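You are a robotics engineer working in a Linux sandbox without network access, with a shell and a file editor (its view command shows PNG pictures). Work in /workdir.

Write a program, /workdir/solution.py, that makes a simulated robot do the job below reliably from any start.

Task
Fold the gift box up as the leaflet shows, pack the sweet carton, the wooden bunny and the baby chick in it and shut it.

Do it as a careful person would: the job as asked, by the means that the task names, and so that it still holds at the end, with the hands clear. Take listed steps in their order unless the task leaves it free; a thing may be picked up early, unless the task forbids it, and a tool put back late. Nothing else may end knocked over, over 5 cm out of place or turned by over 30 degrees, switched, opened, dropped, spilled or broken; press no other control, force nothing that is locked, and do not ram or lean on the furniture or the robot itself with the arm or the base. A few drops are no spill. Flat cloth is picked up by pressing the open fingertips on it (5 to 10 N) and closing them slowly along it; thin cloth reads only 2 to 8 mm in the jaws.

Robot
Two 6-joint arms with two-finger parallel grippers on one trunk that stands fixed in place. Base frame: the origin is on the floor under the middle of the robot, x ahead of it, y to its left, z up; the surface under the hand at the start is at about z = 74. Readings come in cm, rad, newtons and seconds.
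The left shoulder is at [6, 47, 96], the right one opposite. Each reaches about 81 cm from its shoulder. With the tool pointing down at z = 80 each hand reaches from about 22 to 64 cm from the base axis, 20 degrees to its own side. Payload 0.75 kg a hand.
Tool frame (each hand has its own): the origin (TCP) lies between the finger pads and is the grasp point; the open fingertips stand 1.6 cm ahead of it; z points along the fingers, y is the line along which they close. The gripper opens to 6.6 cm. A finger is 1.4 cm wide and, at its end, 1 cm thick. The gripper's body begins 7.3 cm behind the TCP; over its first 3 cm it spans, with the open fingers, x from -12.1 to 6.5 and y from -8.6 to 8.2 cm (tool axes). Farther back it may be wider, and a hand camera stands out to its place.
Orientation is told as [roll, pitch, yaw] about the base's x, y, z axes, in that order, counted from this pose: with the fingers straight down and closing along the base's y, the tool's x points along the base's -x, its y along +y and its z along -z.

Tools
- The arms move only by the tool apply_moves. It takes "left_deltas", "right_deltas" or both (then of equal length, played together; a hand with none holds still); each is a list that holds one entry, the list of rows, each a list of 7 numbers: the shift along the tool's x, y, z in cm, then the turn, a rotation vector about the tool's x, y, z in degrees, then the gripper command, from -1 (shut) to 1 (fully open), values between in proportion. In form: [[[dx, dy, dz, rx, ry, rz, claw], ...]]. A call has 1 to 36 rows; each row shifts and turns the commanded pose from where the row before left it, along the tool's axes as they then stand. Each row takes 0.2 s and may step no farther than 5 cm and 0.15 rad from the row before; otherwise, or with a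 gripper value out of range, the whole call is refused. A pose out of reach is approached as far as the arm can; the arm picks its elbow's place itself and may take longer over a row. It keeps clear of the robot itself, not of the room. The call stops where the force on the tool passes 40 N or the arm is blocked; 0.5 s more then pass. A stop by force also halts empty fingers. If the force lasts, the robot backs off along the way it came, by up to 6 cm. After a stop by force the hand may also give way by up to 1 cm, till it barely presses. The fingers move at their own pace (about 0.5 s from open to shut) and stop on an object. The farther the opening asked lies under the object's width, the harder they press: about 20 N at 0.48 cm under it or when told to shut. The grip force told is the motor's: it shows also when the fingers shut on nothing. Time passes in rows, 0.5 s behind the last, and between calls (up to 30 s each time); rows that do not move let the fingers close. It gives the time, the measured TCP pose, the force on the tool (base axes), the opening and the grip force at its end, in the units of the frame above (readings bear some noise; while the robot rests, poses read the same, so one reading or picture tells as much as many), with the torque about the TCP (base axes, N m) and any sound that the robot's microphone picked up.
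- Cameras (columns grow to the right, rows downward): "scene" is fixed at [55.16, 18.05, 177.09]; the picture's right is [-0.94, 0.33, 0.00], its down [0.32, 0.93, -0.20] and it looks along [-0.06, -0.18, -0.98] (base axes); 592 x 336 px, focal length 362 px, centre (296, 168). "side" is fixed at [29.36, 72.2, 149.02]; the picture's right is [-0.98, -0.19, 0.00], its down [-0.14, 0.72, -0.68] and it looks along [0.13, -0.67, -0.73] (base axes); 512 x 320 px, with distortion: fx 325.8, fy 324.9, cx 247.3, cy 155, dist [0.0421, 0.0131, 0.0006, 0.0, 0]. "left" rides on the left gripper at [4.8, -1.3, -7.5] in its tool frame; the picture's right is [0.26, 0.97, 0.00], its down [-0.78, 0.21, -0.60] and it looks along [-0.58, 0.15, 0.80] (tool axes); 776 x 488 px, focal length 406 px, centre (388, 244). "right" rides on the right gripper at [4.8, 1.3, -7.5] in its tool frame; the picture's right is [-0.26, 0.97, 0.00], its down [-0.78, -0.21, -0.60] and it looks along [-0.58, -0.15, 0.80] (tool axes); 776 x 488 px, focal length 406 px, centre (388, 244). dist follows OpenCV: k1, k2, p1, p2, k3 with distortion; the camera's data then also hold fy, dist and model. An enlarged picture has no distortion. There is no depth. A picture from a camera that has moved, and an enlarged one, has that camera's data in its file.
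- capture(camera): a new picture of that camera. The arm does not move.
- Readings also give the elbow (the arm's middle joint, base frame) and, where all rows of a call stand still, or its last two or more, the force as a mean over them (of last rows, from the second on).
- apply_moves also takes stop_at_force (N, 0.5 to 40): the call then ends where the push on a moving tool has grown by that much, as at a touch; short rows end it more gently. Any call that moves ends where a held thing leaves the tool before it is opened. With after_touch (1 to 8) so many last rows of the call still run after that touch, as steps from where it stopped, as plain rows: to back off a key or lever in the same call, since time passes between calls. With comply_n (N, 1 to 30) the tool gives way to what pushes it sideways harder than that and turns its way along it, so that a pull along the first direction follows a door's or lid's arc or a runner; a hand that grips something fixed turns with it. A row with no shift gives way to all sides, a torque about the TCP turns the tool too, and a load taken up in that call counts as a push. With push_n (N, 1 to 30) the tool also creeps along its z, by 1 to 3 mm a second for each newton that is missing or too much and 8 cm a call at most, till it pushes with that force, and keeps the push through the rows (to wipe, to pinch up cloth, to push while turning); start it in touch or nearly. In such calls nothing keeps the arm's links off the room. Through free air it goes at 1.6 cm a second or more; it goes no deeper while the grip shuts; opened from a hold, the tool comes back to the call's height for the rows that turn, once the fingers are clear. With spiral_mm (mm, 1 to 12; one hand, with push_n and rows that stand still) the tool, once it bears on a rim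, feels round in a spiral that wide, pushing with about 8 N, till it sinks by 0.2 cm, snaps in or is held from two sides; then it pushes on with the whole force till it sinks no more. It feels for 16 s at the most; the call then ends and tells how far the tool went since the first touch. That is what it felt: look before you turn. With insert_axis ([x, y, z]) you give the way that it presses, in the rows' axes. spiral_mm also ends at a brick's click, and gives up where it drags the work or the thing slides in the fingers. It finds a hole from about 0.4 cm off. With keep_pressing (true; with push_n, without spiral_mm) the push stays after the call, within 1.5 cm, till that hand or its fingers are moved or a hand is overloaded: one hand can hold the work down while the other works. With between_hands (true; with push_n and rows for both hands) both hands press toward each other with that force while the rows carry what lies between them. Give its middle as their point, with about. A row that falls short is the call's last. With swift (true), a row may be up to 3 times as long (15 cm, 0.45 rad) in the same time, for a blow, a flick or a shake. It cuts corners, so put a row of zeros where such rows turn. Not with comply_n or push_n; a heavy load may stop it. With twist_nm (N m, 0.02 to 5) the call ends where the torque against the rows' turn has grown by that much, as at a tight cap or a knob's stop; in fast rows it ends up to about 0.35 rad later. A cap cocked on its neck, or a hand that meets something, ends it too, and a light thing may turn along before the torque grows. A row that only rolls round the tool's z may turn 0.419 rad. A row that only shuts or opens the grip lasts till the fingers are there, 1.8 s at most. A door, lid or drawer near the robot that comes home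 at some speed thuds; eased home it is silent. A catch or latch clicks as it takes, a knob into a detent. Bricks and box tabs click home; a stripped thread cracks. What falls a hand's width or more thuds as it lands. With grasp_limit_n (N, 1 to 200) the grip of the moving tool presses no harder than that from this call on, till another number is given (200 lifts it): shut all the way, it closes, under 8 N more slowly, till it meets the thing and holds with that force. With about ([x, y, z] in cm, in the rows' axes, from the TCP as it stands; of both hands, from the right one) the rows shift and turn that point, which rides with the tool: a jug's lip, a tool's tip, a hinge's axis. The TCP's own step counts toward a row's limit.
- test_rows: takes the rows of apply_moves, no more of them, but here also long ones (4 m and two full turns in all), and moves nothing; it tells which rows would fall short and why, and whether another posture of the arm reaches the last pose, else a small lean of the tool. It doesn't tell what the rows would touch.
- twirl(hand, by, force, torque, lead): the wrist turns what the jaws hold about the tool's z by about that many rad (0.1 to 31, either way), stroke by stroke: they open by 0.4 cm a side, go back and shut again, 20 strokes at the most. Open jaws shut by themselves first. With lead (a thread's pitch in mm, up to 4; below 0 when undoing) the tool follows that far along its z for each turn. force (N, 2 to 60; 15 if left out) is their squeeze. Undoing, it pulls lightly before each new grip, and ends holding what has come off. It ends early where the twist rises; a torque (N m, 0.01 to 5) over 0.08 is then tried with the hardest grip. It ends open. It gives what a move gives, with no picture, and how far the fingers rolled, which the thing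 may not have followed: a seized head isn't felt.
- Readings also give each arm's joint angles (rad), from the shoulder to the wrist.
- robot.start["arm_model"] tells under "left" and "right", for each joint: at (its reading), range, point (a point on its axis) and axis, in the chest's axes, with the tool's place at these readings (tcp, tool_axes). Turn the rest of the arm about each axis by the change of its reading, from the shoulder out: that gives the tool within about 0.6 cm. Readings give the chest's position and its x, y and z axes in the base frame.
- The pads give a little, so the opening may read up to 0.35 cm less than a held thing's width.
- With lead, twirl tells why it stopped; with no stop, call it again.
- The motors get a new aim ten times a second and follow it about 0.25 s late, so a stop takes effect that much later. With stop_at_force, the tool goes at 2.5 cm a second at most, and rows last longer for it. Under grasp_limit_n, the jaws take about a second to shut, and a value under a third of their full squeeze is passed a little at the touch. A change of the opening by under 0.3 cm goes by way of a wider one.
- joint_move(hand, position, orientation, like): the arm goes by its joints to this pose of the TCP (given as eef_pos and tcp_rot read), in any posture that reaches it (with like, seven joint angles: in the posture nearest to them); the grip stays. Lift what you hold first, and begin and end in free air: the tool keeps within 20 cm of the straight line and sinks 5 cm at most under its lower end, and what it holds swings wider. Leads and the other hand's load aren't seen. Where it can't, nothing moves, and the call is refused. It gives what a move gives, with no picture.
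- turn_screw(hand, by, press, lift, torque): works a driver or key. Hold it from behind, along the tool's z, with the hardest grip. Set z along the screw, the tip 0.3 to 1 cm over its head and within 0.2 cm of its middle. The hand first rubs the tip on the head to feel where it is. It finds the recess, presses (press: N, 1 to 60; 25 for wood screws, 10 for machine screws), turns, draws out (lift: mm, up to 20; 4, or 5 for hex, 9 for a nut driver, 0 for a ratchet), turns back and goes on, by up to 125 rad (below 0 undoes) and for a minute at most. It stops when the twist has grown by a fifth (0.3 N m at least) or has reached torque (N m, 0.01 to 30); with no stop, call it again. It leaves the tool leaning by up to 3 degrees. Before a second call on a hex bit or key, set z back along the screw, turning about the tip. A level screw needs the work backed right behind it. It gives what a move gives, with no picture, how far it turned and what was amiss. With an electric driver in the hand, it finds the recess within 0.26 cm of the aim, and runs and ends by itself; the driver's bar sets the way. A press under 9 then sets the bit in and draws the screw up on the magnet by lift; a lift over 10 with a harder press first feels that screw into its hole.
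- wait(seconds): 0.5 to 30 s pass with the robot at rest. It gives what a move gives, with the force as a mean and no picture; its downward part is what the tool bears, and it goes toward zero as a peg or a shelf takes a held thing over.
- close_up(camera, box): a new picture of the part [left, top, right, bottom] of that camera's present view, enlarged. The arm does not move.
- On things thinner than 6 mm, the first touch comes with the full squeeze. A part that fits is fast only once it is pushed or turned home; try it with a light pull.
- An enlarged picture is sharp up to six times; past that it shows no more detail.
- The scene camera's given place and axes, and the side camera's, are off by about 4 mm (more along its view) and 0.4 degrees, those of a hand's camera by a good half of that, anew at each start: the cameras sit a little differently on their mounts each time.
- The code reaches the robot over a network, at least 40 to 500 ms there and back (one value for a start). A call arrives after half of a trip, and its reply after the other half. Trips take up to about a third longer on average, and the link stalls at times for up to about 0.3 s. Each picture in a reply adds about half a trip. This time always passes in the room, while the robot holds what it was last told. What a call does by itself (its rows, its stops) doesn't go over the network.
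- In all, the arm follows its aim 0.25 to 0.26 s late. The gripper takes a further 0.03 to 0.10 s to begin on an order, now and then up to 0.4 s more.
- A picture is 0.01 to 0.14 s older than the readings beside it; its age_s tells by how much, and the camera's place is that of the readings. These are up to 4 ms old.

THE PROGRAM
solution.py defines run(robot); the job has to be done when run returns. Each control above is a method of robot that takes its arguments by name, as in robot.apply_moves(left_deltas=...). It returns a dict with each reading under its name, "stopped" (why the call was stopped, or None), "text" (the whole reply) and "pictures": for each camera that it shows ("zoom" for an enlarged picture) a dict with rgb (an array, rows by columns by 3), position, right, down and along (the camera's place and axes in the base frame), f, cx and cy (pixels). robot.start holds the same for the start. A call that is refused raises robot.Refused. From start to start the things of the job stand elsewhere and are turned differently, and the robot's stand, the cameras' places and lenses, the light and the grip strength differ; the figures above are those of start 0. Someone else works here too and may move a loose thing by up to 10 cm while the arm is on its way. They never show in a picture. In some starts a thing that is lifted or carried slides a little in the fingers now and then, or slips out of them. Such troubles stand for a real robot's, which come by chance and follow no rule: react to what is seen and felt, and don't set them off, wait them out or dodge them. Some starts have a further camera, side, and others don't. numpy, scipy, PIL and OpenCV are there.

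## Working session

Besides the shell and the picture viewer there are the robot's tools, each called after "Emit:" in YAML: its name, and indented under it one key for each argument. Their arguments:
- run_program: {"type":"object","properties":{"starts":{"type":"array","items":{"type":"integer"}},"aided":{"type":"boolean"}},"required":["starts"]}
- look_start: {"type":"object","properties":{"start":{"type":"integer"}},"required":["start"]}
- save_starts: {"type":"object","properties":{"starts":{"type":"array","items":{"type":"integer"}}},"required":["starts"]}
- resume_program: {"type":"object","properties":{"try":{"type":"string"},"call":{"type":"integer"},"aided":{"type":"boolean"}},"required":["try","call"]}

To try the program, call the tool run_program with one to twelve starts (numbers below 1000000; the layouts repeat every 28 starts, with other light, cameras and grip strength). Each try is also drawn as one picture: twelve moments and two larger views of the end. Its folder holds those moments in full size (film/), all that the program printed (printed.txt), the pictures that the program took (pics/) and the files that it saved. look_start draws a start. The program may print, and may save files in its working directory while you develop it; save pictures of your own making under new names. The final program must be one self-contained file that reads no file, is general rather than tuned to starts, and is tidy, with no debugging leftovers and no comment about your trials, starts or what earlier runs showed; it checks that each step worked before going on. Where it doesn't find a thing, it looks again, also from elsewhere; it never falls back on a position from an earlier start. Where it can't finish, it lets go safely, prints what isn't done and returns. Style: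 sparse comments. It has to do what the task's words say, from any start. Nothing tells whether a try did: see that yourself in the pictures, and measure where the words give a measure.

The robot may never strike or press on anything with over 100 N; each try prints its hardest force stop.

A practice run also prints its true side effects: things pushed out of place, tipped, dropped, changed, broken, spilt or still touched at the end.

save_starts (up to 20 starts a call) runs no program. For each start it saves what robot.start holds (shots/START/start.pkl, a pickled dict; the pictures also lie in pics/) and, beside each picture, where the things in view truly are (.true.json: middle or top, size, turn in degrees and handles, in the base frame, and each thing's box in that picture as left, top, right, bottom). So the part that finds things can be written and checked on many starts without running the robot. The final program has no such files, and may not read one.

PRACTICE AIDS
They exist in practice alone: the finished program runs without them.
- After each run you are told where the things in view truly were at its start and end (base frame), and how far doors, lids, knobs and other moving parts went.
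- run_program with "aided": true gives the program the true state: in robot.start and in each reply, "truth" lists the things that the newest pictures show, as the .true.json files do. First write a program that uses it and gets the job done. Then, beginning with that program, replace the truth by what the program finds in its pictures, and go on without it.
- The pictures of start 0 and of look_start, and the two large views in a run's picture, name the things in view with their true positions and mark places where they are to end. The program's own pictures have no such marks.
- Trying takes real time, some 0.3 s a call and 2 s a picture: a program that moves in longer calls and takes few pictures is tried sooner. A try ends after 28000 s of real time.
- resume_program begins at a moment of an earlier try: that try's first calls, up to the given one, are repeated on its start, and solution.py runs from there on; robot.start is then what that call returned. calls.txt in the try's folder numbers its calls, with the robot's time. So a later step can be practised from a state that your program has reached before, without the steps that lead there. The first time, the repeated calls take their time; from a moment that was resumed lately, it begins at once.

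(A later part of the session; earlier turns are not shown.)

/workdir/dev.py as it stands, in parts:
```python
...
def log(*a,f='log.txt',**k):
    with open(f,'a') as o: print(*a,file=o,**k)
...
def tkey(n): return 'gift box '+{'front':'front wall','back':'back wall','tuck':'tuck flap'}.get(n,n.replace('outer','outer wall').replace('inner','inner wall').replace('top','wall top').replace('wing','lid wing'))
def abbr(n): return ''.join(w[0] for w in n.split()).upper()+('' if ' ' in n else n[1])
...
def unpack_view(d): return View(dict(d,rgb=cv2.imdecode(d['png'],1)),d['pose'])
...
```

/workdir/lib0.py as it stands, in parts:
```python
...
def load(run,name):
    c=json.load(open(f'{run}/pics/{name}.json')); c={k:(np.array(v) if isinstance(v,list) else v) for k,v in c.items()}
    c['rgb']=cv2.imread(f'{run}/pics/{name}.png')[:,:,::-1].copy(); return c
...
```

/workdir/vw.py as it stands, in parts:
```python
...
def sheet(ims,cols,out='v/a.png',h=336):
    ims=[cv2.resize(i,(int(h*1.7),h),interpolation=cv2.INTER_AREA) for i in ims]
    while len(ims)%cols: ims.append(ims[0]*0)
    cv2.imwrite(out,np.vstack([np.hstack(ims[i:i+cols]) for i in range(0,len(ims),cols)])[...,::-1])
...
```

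```bash
cd /workdir && cat m_job.py dev.py vw.py mk
```

```text
from m_task import *

# ---------------------------------------------------------------- the job
FLOOR = [(x, y) for x in (-5.5, 0, 5.5, 10) for y in (-9, -4.5, 0, 4.5, 9)]
LEFT_FLAP, RIGHT_FLAP = ([(x, s * y) for x in (-5.5, 0, 5.5) for y in (13, 17, 21.5)] for s in (1, -1))
# for each stage of the work: the ranges of x, y, yaw and distance from the right shoulder in which the arms do well, and the table that it needs
PLACES = {
    "front wall": ([(41.5, 43.5), (7, 15), (-12, 2), (0, 69)], FLOOR + LEFT_FLAP + RIGHT_FLAP + [(-13.3, 3.5), (-13.3, -3.5)] + [(-11, y) for y in (-12, -6, 0, 6, 12)]),
    "right side": ([(33, 42), (6, 14), (-5, 10), (0, 67)], FLOOR + LEFT_FLAP + RIGHT_FLAP + [(0, -23.8)]),
    "rest": ([(33, 38), (-1, 8), (8, 16), (0, 58.5)], FLOOR + LEFT_FLAP + [(0, 23.8)] + [(x, -13) for x in (-4, 2, 8)]),
}


class Job(Folder):
    def __init__(self, robot):
        super().__init__(robot)
        self.held = None
        self.tries = Counter()
        self.clicked = Counter()
        self.packed = False

    def better_place(self, stage):
        """Where the box had better stand for a stage of the work, or None if it stands well enough."""
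        (ranges, spots), now = map(np.array, PLACES[stage]), self.box.state[:3]
        places = np.r_[[now], np.stack(np.meshgrid(np.arange(26, 48, 0.5), np.arange(-6, 25), np.arange(-20, 25, 4)), -1).reshape(-1, 3)]
        figures = np.c_[places, np.linalg.norm(places[:, :2] - self.arms["right"].shoulder[:2], axis=1)]
        cost = (((figures - np.clip(figures, *ranges.T)) / [1.5, 3, 10, 2.5]) ** 2).sum(1) + 0.002 * (((places - now) / [1, 1, 3]) ** 2).sum(1)
        c, s = polar(places[:, 2:])
        x, y = places[:, :1] + c * spots[:, 0] - s * spots[:, 1], places[:, 1:2] + s * spots[:, 0] + c * spots[:, 1]
        free = map_coordinates(self.free, [(x - TABLE_X[0, 0]) / CELL, (y - TABLE_Y[0, 0]) / CELL], order=1)
        for gift in self.gifts.values():
            if not self.inside(gift):
                free = np.minimum(free, np.hypot(x - gift.foot[0], y - gift.foot[1]) - 4)
        cost += 8 * (np.maximum(1.1 - free, 0) ** 2).sum(1) + 0.2 * np.maximum(2.5 - free.min(1), 0)
        return places[cost.argmin()] if cost[0] > cost.min() + 0.7 else None

    def take_hold(self, g, hold, grasp):
        p, R, grip, *_ = hold.plan(*grasp)[0]
        back = -5 * R[:, 2] if hold.pinch else 1.2 * Z
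        self.travel(g, p + hold.entry + back, R, grip)
        self.settle(g, 0.3)
        self.confirm()
        self.move(g, way(p + hold.entry, speed=5), *[way(grip=-1)] * (4 * hold.pinch), way(p, push=-hold.force / 2 * Z), way(push=-hold.force * Z))
        self.held = g, hold.kind, [way(), *[way(grip=grip)] * (3 * hold.pinch), way(p + back, speed=6)]

    def holds(self, h):
        return bool(self.held) and self.held[0] == h

    def let_go(self):
        if self.held:
            (g, _, release), self.held = self.held, None
            self.move(g, *release)
            self.watch(g)

    def perform(self, hands, make):
        """Does a step with the hand that has room for it, the other one holding the box meanwhile. make(hand) gives the step."""
        if self.held and OTHER[self.held[0]] in hands:
            step = make(OTHER[self.held[0]])
            if step.hold and step.hold.kind == self.held[1]:
                room, option, _ = self.choose(step)
                if room > 0.1:
                    return step.act(*option)
        self.let_go()
        choices = []
        for step in map(make, hands):
            if not step.hold:
                self.rest(OTHER[step.h])
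            choices.append((*self.choose(step, step.hold), step))
            if choices[-1][0] > 0.6:
                break
        room, option, grasp, step = max(choices, key=lambda choice: choice[0])
        if room < -1:
            raise Failed("there is no room to work")
        if step.hold:
            self.watch(step.h)
            self.take_hold(OTHER[step.h], step.hold, grasp)
            self.look()
            step = make(step.h)
            step.seeds = option[None]
            option = self.choose(step)[1]
        else:
            self.rest(OTHER[step.h])
        return step.act(*option)

    def wanting(self, name, wish, least):
        return self.box[name] < (wish if self.tries[f"fold the {name}"] < 2 else least)

    def overfold(self, name, first):
        """How far to push a crease so that it springs back to square."""
        return min(self.bent[name] + (89 - self.box[name]) / 0.6, 168) if name in self.bent else first

    def moving(self, stage):
        place = self.better_place(stage) if self.tries[f"move the box for the {stage}"] < 2 else None
        return place is not None and (f"move the box for the {stage}", HANDS, lambda h: self.carry(h, place))

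    def walls(self):
        box = self.box
        if box["back"] < 9:
            return "lift the back wall", HANDS, self.lift_back
        if box["back"] < 62:
            return "raise the back wall", HANDS, lambda h: self.bend_back(h, 88 if box["back"] < 40 else 138)
        if box["front"] < 30:
            return self.moving("front wall") or ("lift the front wall", HANDS, self.lift_front)
        if "front" not in self.bent and self.bent.get("back", 0) < 150:
            return "fold the back", HANDS, lambda h: self.bend_back(h, 152)
        if self.wanting("front", 76, 68):
            return "fold the front", HANDS, lambda h: self.bend_front(h, self.overfold("front", 147))
        if all(box[f"{h} outer"] < 8 and box.over(h) < 12 for h in HANDS) and (move := self.moving("right side")):
            return move
        for side in HANDS:
            for wall, angle in (("back", 148), ("front", 152)):
                if self.wanting(name := f"{side} {wall} ear", 78, 65):
                    return f"fold the {name}", [side], lambda h: self.fold_ear(h, wall, self.overfold(name, angle))
        if abs(box["back"] - 88) > 5.5 and self.tries["square the back wall"] < 2:
            return "square the back wall", ["right"], self.square_back

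    def sides(self):
        box = self.box
        for h in HANDS[::-1]:
            if box[f"{h} outer"] < 25 and box.over(h) < 15:
                return (h == "left" and self.moving("rest")) or (f"lift the {h} side", [h], self.lift_side)
            if box[f"{h} outer"] < 25:
                return f"raise the {h} side", [h], self.raise_side
            if box[f"{h} outer"] < 80 or box.over(h) < 155:
                if box.over(h) < 76 and self.tries[f"crease the {h} side"] < 3:
                    return f"crease the {h} side", [h], self.crease_side
                return f"roll the {h} side in", [h], self.roll_side
            if self.clicked[h] < 2 and self.tries[f"click the {h} side home"] < 2:
                return f"click the {h} side home", [h], self.click_side

    def packing(self):
        if self.packed:
            return None
        self.let_go()
        for h in HANDS:
            self.rest(h)
        self.find_gifts()
        for name in GIFTS:
            if name not in self.gifts:
                raise Stuck(f"the {name} is not to be seen")
            if not self.inside(self.gifts[name]):
                self.note({}, but=name)
                return self.moving("rest") or (f"pack the {name}", HANDS[::-1], lambda h: self.pack(h, self.gifts[name]))
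        self.packed = True

    def lid(self):
        box = self.box
        if box["back"] + box["lid"] < 125:
            for side in HANDS:
                if self.wanting(name := f"{side} wing", 85, 80):
                    return f"fold the {name}", [side], lambda h: self.fold_wing(h, self.overfold(name, 152))
            if self.wanting("tuck", 45, 30):
                return "fold the tuck", ["right"], lambda h: self.fold_tuck(h, 95)
        if box["back"] + box["lid"] < 172:
            return "shut the lid", ["right"], self.shut_lid

    def next_step(self):
        """What is to be done next: its name, the hands that can do it, and what makes the step for a hand."""
        begun = any(self.box[f"{h} outer"] > 25 for h in HANDS)
        return (not begun and self.walls()) or self.sides() or self.packing() or self.lid()

    def stand_back(self, failed):
        """Takes the hands that are not holding the box aside; after a failure both, the way that they have come."""
        for _ in range(4):
            with suppress(Failed):
                for h in HANDS:
                    if failed and not self.holds(h):
                        self.back_out(h)
                if failed:
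                    self.let_go()
                for h in HANDS:
                    if h not in self.parked and not self.holds(h):
                        self.watch(h)
                return
            failed = True
        raise Stuck("the hands can't get clear")

    def work(self):
        for _ in range(90):
            clicks, folds = self.clicks, None
            try:
                if not (todo := self.next_step()):
                    return self.let_go()
                name, hands, make = todo
                self.tries[name] += 1
                self.attempt = self.tries[name]
                if self.attempt > 7:
                    raise Stuck(f"could not {name}")
                folds = self.perform(hands, make)
                self.clicked[hands[0]] += self.clicks - clicks
            except Failed:
                self.carrying = False
            self.stand_back(folds is None)
            self.look(folds)
        raise Stuck("too much went wrong")
import pickle, time, copy, traceback, os
os.environ['OMP_NUM_THREADS']=os.environ['OPENBLAS_NUM_THREADS']='1'
from m_job import *
cv2.setNumThreads(1)
np.set_printoptions(precision=1,suppress=True,linewidth=200)
SEEN=set();T0=time.time();LIMIT=[1e12];PROBE=[]
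START=int(os.getcwd().split('start')[-1]) if 'start' in os.getcwd() else -1
class Spy:
    def __init__(s,robot,n=0):
        s.r=robot;s.start=robot.start;s.Refused=robot.Refused;s.n=n;s.truth={};s.fresh=set();s.t=0;s.last={}
        s.take(robot.start)
    def take(s,r):
        s.t=r.get('time_s',s.t)
        for t in r.get('truth') or []: s.truth[t['name']]=t;s.fresh.add(t['name'])
    def __getattr__(s,k):
        if k.startswith('__'): raise AttributeError(k)
        def f(**a):
            s.n+=1
            r=getattr(s.r,k)(**a); s.take(r)
            return r
        return f
def log(*a,f='log.txt',**k):
    with open(f,'a') as o: print(*a,file=o,**k)
def vlog(*a,**k): log(*a,f='verbose.txt',**k)
def both(*a,**k): log(*a,**k);vlog(*a,**k)
def tkey(n): return 'gift box '+{'front':'front wall','back':'back wall','tuck':'tuck flap'}.get(n,n.replace('outer','outer wall').replace('inner','inner wall').replace('top','wall top').replace('wing','lid wing'))
def abbr(n): return ''.join(w[0] for w in n.split()).upper()+('' if ' ' in n else n[1])
def to_cal(M,p):
    a,b,(dy,)=M.frame;return turn(Z,dy)@(np.array(p,float)-[*a,0])+[*b,0]
def true_box(M):
    T=M.robot.truth;b=T['gift box']
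    return Box([*to_cal(M,b['centre'])[:2],b['yaw']+90+M.frame[2][0]]+[T[tkey(n)]['now'] if tkey(n) in T else M.box[n] for n in NAMES[1:]])
def short(M,state=None,key='a'):
    T=M.robot.truth;last=M.robot.last.setdefault(key,{});out=[]
    if state is None:
        if 'gift box' not in T: return ''
        state=true_box(M).state;b=T['gift box'];ex=[b['centre'][2],b['tilt']]
    else: ex=[74.1,0]
    for n,v in zip(NAMES[1:],state[3:]):
        if abs(v-last.get(n,0))>1.5: last[n]=v;out.append(abbr(n)+f'{v:.0f}')
    v=np.r_[state[:3],ex]
    if np.abs((v-last.get('box',0))/[.25,.25,1.5,.25,1.5]).max()>1: last['box']=v;out.append('box(%.1f %.1f %.0f'%tuple(v[:3])+(' z%.1f t%.0f)'%tuple(v[3:]) if v[3]>74.25 or v[4]>1 else ')'))
    for k in('sweet carton','wooden bunny','baby chick'):
        if k in T:
            t=T[k];v=np.r_[to_cal(M,t['centre']),t['yaw'],t['tilt']]
            if k in last and np.abs((v-last[k])/[.3,.3,.3,5,5]).max()>1:
                out.append(k.split()[1]+'(%.1f %.1f %.1f %.0f t%.0f)'%(*Box(state).local(v[:3]),v[3]-state[2],v[4]));last[k]=v
            last.setdefault(k,v)
    return ' '.join(out)
def pack_view(v): return dict(png=cv2.imencode('.png',v.rgb)[1],f=v.f,cx=v.centre[0],cy=v.centre[1],pose=(v.p,v.R))
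def unpack_view(d): return View(dict(d,rgb=cv2.imdecode(d['png'],1)),d['pose'])
class Dev(Job):
    aided=False
    frame=((0,0),(0,0),(0,))
    def ckpt(s):
        rb,rp=s.robot,s.reply;s.robot=s.reply=None;lens=s.lens;s.lens=copy.copy(lens)
        s.lens.__dict__={k:v for k,v in lens.__dict__.items() if k in('f','centre','size','p','R')}
        pickle.dump((s,rb.n,rb.truth),open(f'ck_{rb.n}.pkl','wb'));s.robot,s.reply=rb,rp
    def move(s,h,*p,**a):
        try: super().move(h,*p,**a)
        finally:
            arm=s.arms[h];heard=' '.join(l for l in s.reply.get('text','').split('\n') if 'heard' in l)[:80]
            vlog('  ',s.robot.n,h[0],'%.1f %.1f %.2f'%tuple(s.box.local(arm.pose[0])+[0,0,.1]),'e %.1f %.1f %.1f'%tuple(s.box.R[0].T@(arm.pose[0]-arm.goal[0])),'f %.0f %.0f %.0f'%tuple(arm.force),'g%.1f'%arm.gap,short(s,key='v'),heard)
    def call(s,name,**a):
        r=super().call(name,**a)
        if 'out of reach' in r.get('text',''): both(' [SHORT',s.robot.n,[l[:300] for l in r['text'].split('\n') if 'out of reach' in l],']',end='')
        for l in r.get('text','').split('\n'):
            k=re.sub(r'[-\d., ]+','',l)[:60]
            if k not in SEEN: SEEN.add(k);log(s.robot.n,l[:300],f='lines.txt')
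        if r.get('stopped'): both(' [STOP',s.robot.n,r['stopped'][:70]+']',end='')
        return r
    def travel(s,h,*p,**a):
        super().travel(h,*p,**a)
        if s.box and (t:=short(s,key='v')): vlog('  ',s.robot.n,h[0],'travel',t)
    def choose(s,work,hold=None,**k):
        r=super().choose(work,hold,**k);vlog('   chose',work.h,'%.1f'%r[0],r[1],r[2]);log(' %s%s%.1f'%(work.h[0],'+'*bool(hold),r[0]),end='');return r
    def next_step(s):
        if time.time()>LIMIT[0] or (PROBE and s.box['back']>30): raise Stuck('real time is up')
        s.ckpt();n=s.robot.n;todo=super().next_step()
        if todo: both('\n%d %ds cpu%d %dm'%(n,s.robot.t,time.process_time(),(time.time()-T0)/60),todo[0]+':',end='');vlog()
        return todo
    def perform(s,*a):
        try: return super().perform(*a)
        except Failed as e: both(' FAILED',e,end='');raise
    def record(s,views,prior,folds,kind):
        R=s.robot
        if s.aided:
            for y,h in((12,'left'),(-12,'right')):
                if kind=='look' and any(tkey(n) not in R.fresh for n in NAMES[1:] if (h in n or ' ' not in n) and not('ear' in n and s.box.over(h)>150)): s.around(s.box.point([0,y,3]),6)
        rec=dict(kind=kind,prior=prior,folds=folds,state=true_box(s).state if s.aided else None,fresh=set(R.fresh),truth=copy.deepcopy(R.truth),held=s.held and s.held[:2],
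            arms={h:(*a.pose,a.grip,a.q+a.offset) for h,a in s.arms.items()},views=[pack_view(v) for v in views],tries=dict(s.tries))
        pickle.dump(rec,open(f'look_{R.n:04d}.pkl','wb'))
    def aim(s,h,gift):
        d=super().aim(h,gift);log(' aim',d,end='');return d
class Aided(Dev):
    aided=True
    def look(s,folds={}):
        s.robot.fresh=set();prior=s.box.state;views=s.views();s.record(views,prior,folds,'look')
        s.box=true_box(s);both(' ->',short(s),end='');vlog()
    def confirm(s):
        s.robot.fresh=set();views=s.views()[:1];s.record(views,s.box.state,{},'confirm')
        if np.abs((true_box(s).state-s.box.state)[:3]/[.7,.7,4]).max()>1: raise Failed('the box has moved')
    def calibrate(s):
        super().calibrate();t=true_box(s)
        s.frame=(t.state[:2],s.box.state[:2],(s.box.state[2]-t.state[2],))
        log('cal',s.box.state[:3],t.state[:3],[np.degrees(a.offset) for a in s.arms.values()],{k:(g.foot,round(g.heading)) for k,g in s.gifts.items()},end='')
def go(robot,cls,resume=None,then=None):
    if resume:
        M,n,T=pickle.load(open('/workdir/runs/'+resume,'rb'));M.__class__=cls;M.robot=Spy(robot,n);M.reply=robot.start;M.robot.truth={**T,**M.robot.truth}
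    else: M=cls(Spy(robot))
    try:
        if not resume: M.calibrate()
        if then: then(M)
        else: M.work()
        both('\nDONE')
    except Exception as e:
        both('\nEND',e if isinstance(e,(Failed,Stuck)) else traceback.format_exc()[-1200:])
    M.ckpt();both(M.robot.n,'%ds cpu%d'%(M.robot.t,time.process_time()))
import sys
from dev import *
import glob
def draw(v,box,col=(0,255,255),im=None):
    im=v.rgb.copy() if im is None else im
    k,lift,u,n,b=seen_edges(v,box)
    for p in u: cv2.circle(im,tuple(np.round(p-.5).astype(int)),0,col,-1)
    return im
def sheet(ims,cols,out='v/a.png',h=336):
    ims=[cv2.resize(i,(int(h*1.7),h),interpolation=cv2.INTER_AREA) for i in ims]
    while len(ims)%cols: ims.append(ims[0]*0)
    cv2.imwrite(out,np.vstack([np.hstack(ims[i:i+cols]) for i in range(0,len(ims),cols)])[...,::-1])
if __name__=='__main__':
    ims=[]
    for f in sys.argv[1:]:
        r=pickle.load(open(glob.glob('runs/'+f)[0],'rb'));V=[unpack_view(d) for d in r['views']];print(f,r['kind'],r['state'],[(v.size,v.f) for v in V])
        ims+=[draw(v,Box(r['state'])) for v in V]+[V[0].rgb*0]*(3-len(V))
    sheet(ims,3)
#!/bin/bash
# mk CLASS MINUTES [probe starts]
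cat > /workdir/solution.py <<F
import sys;sys.path.insert(0,'/workdir')
from dev import *
LIMIT[0]=$(( $(date +%s) + $2 * 60 ))
if START in [$3]: PROBE.append(1)
def run(robot): go(robot,$1)
F
```

```bash
cd /workdir && cat > idx.py <<'E'
from dev import *
import glob
out=[]
for f in sorted(glob.glob('runs/0[67][4678]_*/look_*.pkl')):
    if f[5:8] not in('066','067','068','074'): continue
    r=pickle.load(open(f,'rb'))
    fr=np.array([tkey(n) in r['fresh'] for n in NAMES[1:]])
    out.append((f,r['kind'],r['folds'],r['prior'],r['state'],fr,len(r['views']),r['truth']['gift box']['tilt'],r['held']))
pickle.dump(out,open('idx.pkl','wb'))
from collections import defaultdict
G=defaultdict(list)
for o in out: G[(o[1],tuple(o[2]) if o[2] is not None else None)].append(o)
for k,v in G.items():
    d=np.array([o[4]-o[3] for o in v])
    print(k,len(v),'views',Counter(o[6] for o in v),'tilt>2',sum(o[7]>2 for o in v),'stale',sum((~o[5]).any() for o in v))
    print('    pose',np.abs(d[:,:3]).max(0),'chg',{abbr(n):(round(d[:,3+i].min()),round(d[:,3+i].max())) for i,n in enumerate(NAMES[1:]) if np.abs(d[:,3+i]).max()>3})
S=np.array([o[4] for o in out])
print(sorted({tuple(np.round(s[2+INDEX[h+' outer']:5+INDEX[h+' outer']]/3).astype(int)*3) for s in S for h in HANDS}).__repr__().replace('np.int64','').replace('(','').replace(')','').replace(',',''))
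E
python idx.py
```

```text
('confirm', ()) 248 views Counter({1: 248}) tilt>2 23 stale 248
    pose [1.6 0.3 4. ] chg {'Fr': (-12, 0), 'Ba': (-42, 1), 'RO': (-1, 3), 'RT': (0, 4)}
('look', ()) 306 views Counter({2: 245, 3: 61}) tilt>2 5 stale 306
    pose [ 6.3  1.7 14.3] chg {'Fr': (-25, 13), 'Ba': (-42, 5), 'RBE': (-4, 4), 'RO': (-16, 10), 'RT': (-19, 28), 'RI': (-17, 37)}
('look', ('back', 'lid')) 159 views Counter({2: 159}) tilt>2 0 stale 159
    pose [0.8 0.5 7. ] chg {'Fr': (-20, 0), 'Ba': (-1, 77), 'Li': (-2, 17), 'Tu': (-4, 12), 'LBE': (-11, 1), 'RBE': (-12, 1), 'RW': (-17, 4)}
('look', ('front',)) 60 views Counter({2: 60}) tilt>2 0 stale 60
    pose [2.6 1.  7. ] chg {'Fr': (0, 55), 'Ba': (-4, 0), 'LFE': (-24, 0), 'RFE': (-24, 0), 'RI': (-8, 0)}
('look', ('left back ear',)) 20 views Counter({2: 20}) tilt>2 0 stale 20
    pose [ 5.   5.9 14. ] chg {'Fr': (0, 9), 'Ba': (-21, 0), 'LBE': (0, 100)}
('look', ('left front ear',)) 19 views Counter({2: 19}) tilt>2 0 stale 19
    pose [0.2 0.1 1. ] chg {'LFE': (86, 112)}
('look', ('right back ear',)) 19 views Counter({2: 19}) tilt>2 0 stale 19
    pose [0.1 0.1 1. ] chg {'Ba': (-4, 4), 'RBE': (88, 105)}
('look', ('right front ear',)) 19 views Counter({2: 19}) tilt>2 0 stale 19
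    pose [0.1 0.1 0. ] chg {'RFE': (86, 110)}
('look', ('back', 'right back ear')) 18 views Counter({2: 18}) tilt>2 0 stale 18
    pose [0.1 0.1 1. ] chg {'Ba': (10, 14)}
('look', ('right top', 'right inner')) 19 views Counter({2: 19}) tilt>2 0 stale 19
    pose [0.3 0.4 1. ] chg {'RI': (24, 32)}
('look', ('right outer', 'right top', 'right inner')) 88 views Counter({2: 88}) tilt>2 0 stale 88
    pose [1. 1. 2.] chg {'Ba': (-8, 8), 'RBE': (-12, 2), 'RO': (-10, 46), 'RT': (-9, 47), 'RI': (-42, 56)}
('look', ('left top', 'left inner')) 2 views Counter({2: 2}) tilt>2 0 stale 2
    pose [0.1 0.1 0. ] chg {'LI': (0, 30)}
('look', ('left outer', 'left top', 'left inner')) 4 views Counter({2: 4}) tilt>2 0 stale 4
    pose [0.1 0.1 1. ] chg {'Ba': (0, 4), 'LBE': (0, 3), 'LO': (0, 45), 'LT': (0, 51), 'LI': (-2, 50)}
('look', ('left wing',)) 1 views Counter({2: 1}) tilt>2 0 stale 1
    pose [0.1 0.1 1. ] chg {'LW': (92, 92)}
('look', ('right wing',)) 1 views Counter({2: 1}) tilt>2 0 stale 1
    pose [0.1 0.2 0. ] chg {'RW': (93, 93)}
('look', ('tuck',)) 1 views Counter({2: 1}) tilt>2 0 stale 1
    pose [0.1 0.1 1. ] chg {'Tu': (56, 56)}
('look', ('lid', 'tuck')) 2 views Counter({2: 2}) tilt>2 0 stale 2
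    pose [1.  1.2 2. ] chg {'Li': (18, 66), 'Tu': (-14, 45), 'RW': (5, 42)}
[0 0 0 0 0 9 0 0 24 0 0 27 0 0 30 0 0 33 0 3 27 3 3 0 3 3 3 36 24 60 36 33 75 39 18 72 39 18 78 39 21 72 42 0 39 42 0 42 42 6 39 42 18 72 42 18 78 42 21 72 42 27 69 42 27 72 42 33 72 42 36 72 42 36 78 42 39 78 45 0 39 45 0 42 45 0 45 45 3 39 45 3 45 45 18 78 45 33 72 45 33 75 45 33 78 45 48 36 48 0 39 48 27 78 48 33 75 48 33 78 48 36 72 48 36 78 48 51 42 51 24 75 51 24 78 51 24 81 51 27 72 51 27 75 51 27 78 51 27 81 51 30 72 51 30 75 51 30 78 51 30 81 51 33 75 51 33 78 51 36 69 51 36 72 51 36 78 51 39 72 51 39 75 51 39 78 51 42 66 51 42 72 51 42 75 51 45 72 51 48 66 51 51 63 51 51 66 51 54 60 51 54 63 51 57 42 51 63 36 51 63 39 51 66 36 54 27 75 54 39 72 57 33 78 57 66 36 60 30 78 60 66 36 60 69 36 63 15 81 63 30 78 66 24 78 90 87 90 90 87 93 90 90 93]
```

```bash
cd /workdir && cat > f1.py <<'E'
from vw import *
I=pickle.load(open('idx.pkl','rb'))
def pick(key,j): return [o for o in I if o[1]=='look' and o[2] is not None and tuple(o[2])==key][j][0]
def edges(v):
    rgb=cv2.GaussianBlur(v.rgb.astype(np.float32),(0,0),1.0)
    L=np.log(rgb+6);ch=L[...,0]+L[...,2]-2*L[...,1]
    im=v.rgb//2
    for m,lo,hi,col in((L[...,1],.008,.014,(0,255,0)),(ch,.02,.035,(255,255,0))):
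        gx,gy=(cv2.Sobel(m,cv2.CV_32F,*d)/8 for d in((1,0),(0,1)))
        e=cv2.Canny((gx*1e4).astype(np.int16),(gy*1e4).astype(np.int16),lo*1e4,hi*1e4,L2gradient=True)>0
        e&=cv2.dilate(v.pink,np.ones((5,5)))>0
        im[e]=col
    return im
if __name__=='__main__':
    ims=[]
    for f in (pick(('right front ear',),3),pick(('right outer','right top','right inner'),11),pick(('right wing',),0)):
        r=pickle.load(open(f,'rb'));print(f,r['state'])
        for d in r['views'][:2]:
            v=unpack_view(d);ims+=[v.rgb,edges(v)]
    sheet(ims[:8],2,h=480)
E
python f1.py
```

```text
runs/066_start22/look_0275.pkl [41.7 10.4 -4.8 89.6 85.3 15.  12.5 88.  86.8  1.2  0.1  0.3 -0.  87.1 87.8  0.1  0.1 -0.2  0.2]
runs/066_start19/look_0417.pkl [37.  13.4 -4.1 89.8 77.6 13.7 -0.  84.9 86.1 -0.   0.4 -0.   0.  87.9 86.5 -0.3 51.7 27.2 79.7]
runs/074_start33/look_0560.pkl [38.1  1.7 11.1 89.  89.7  7.7 -0.9 89.5 89.5 92.6 89.5 88.  91.3 89.5 89.5 93.3 89.5 87.3 92. ]
```

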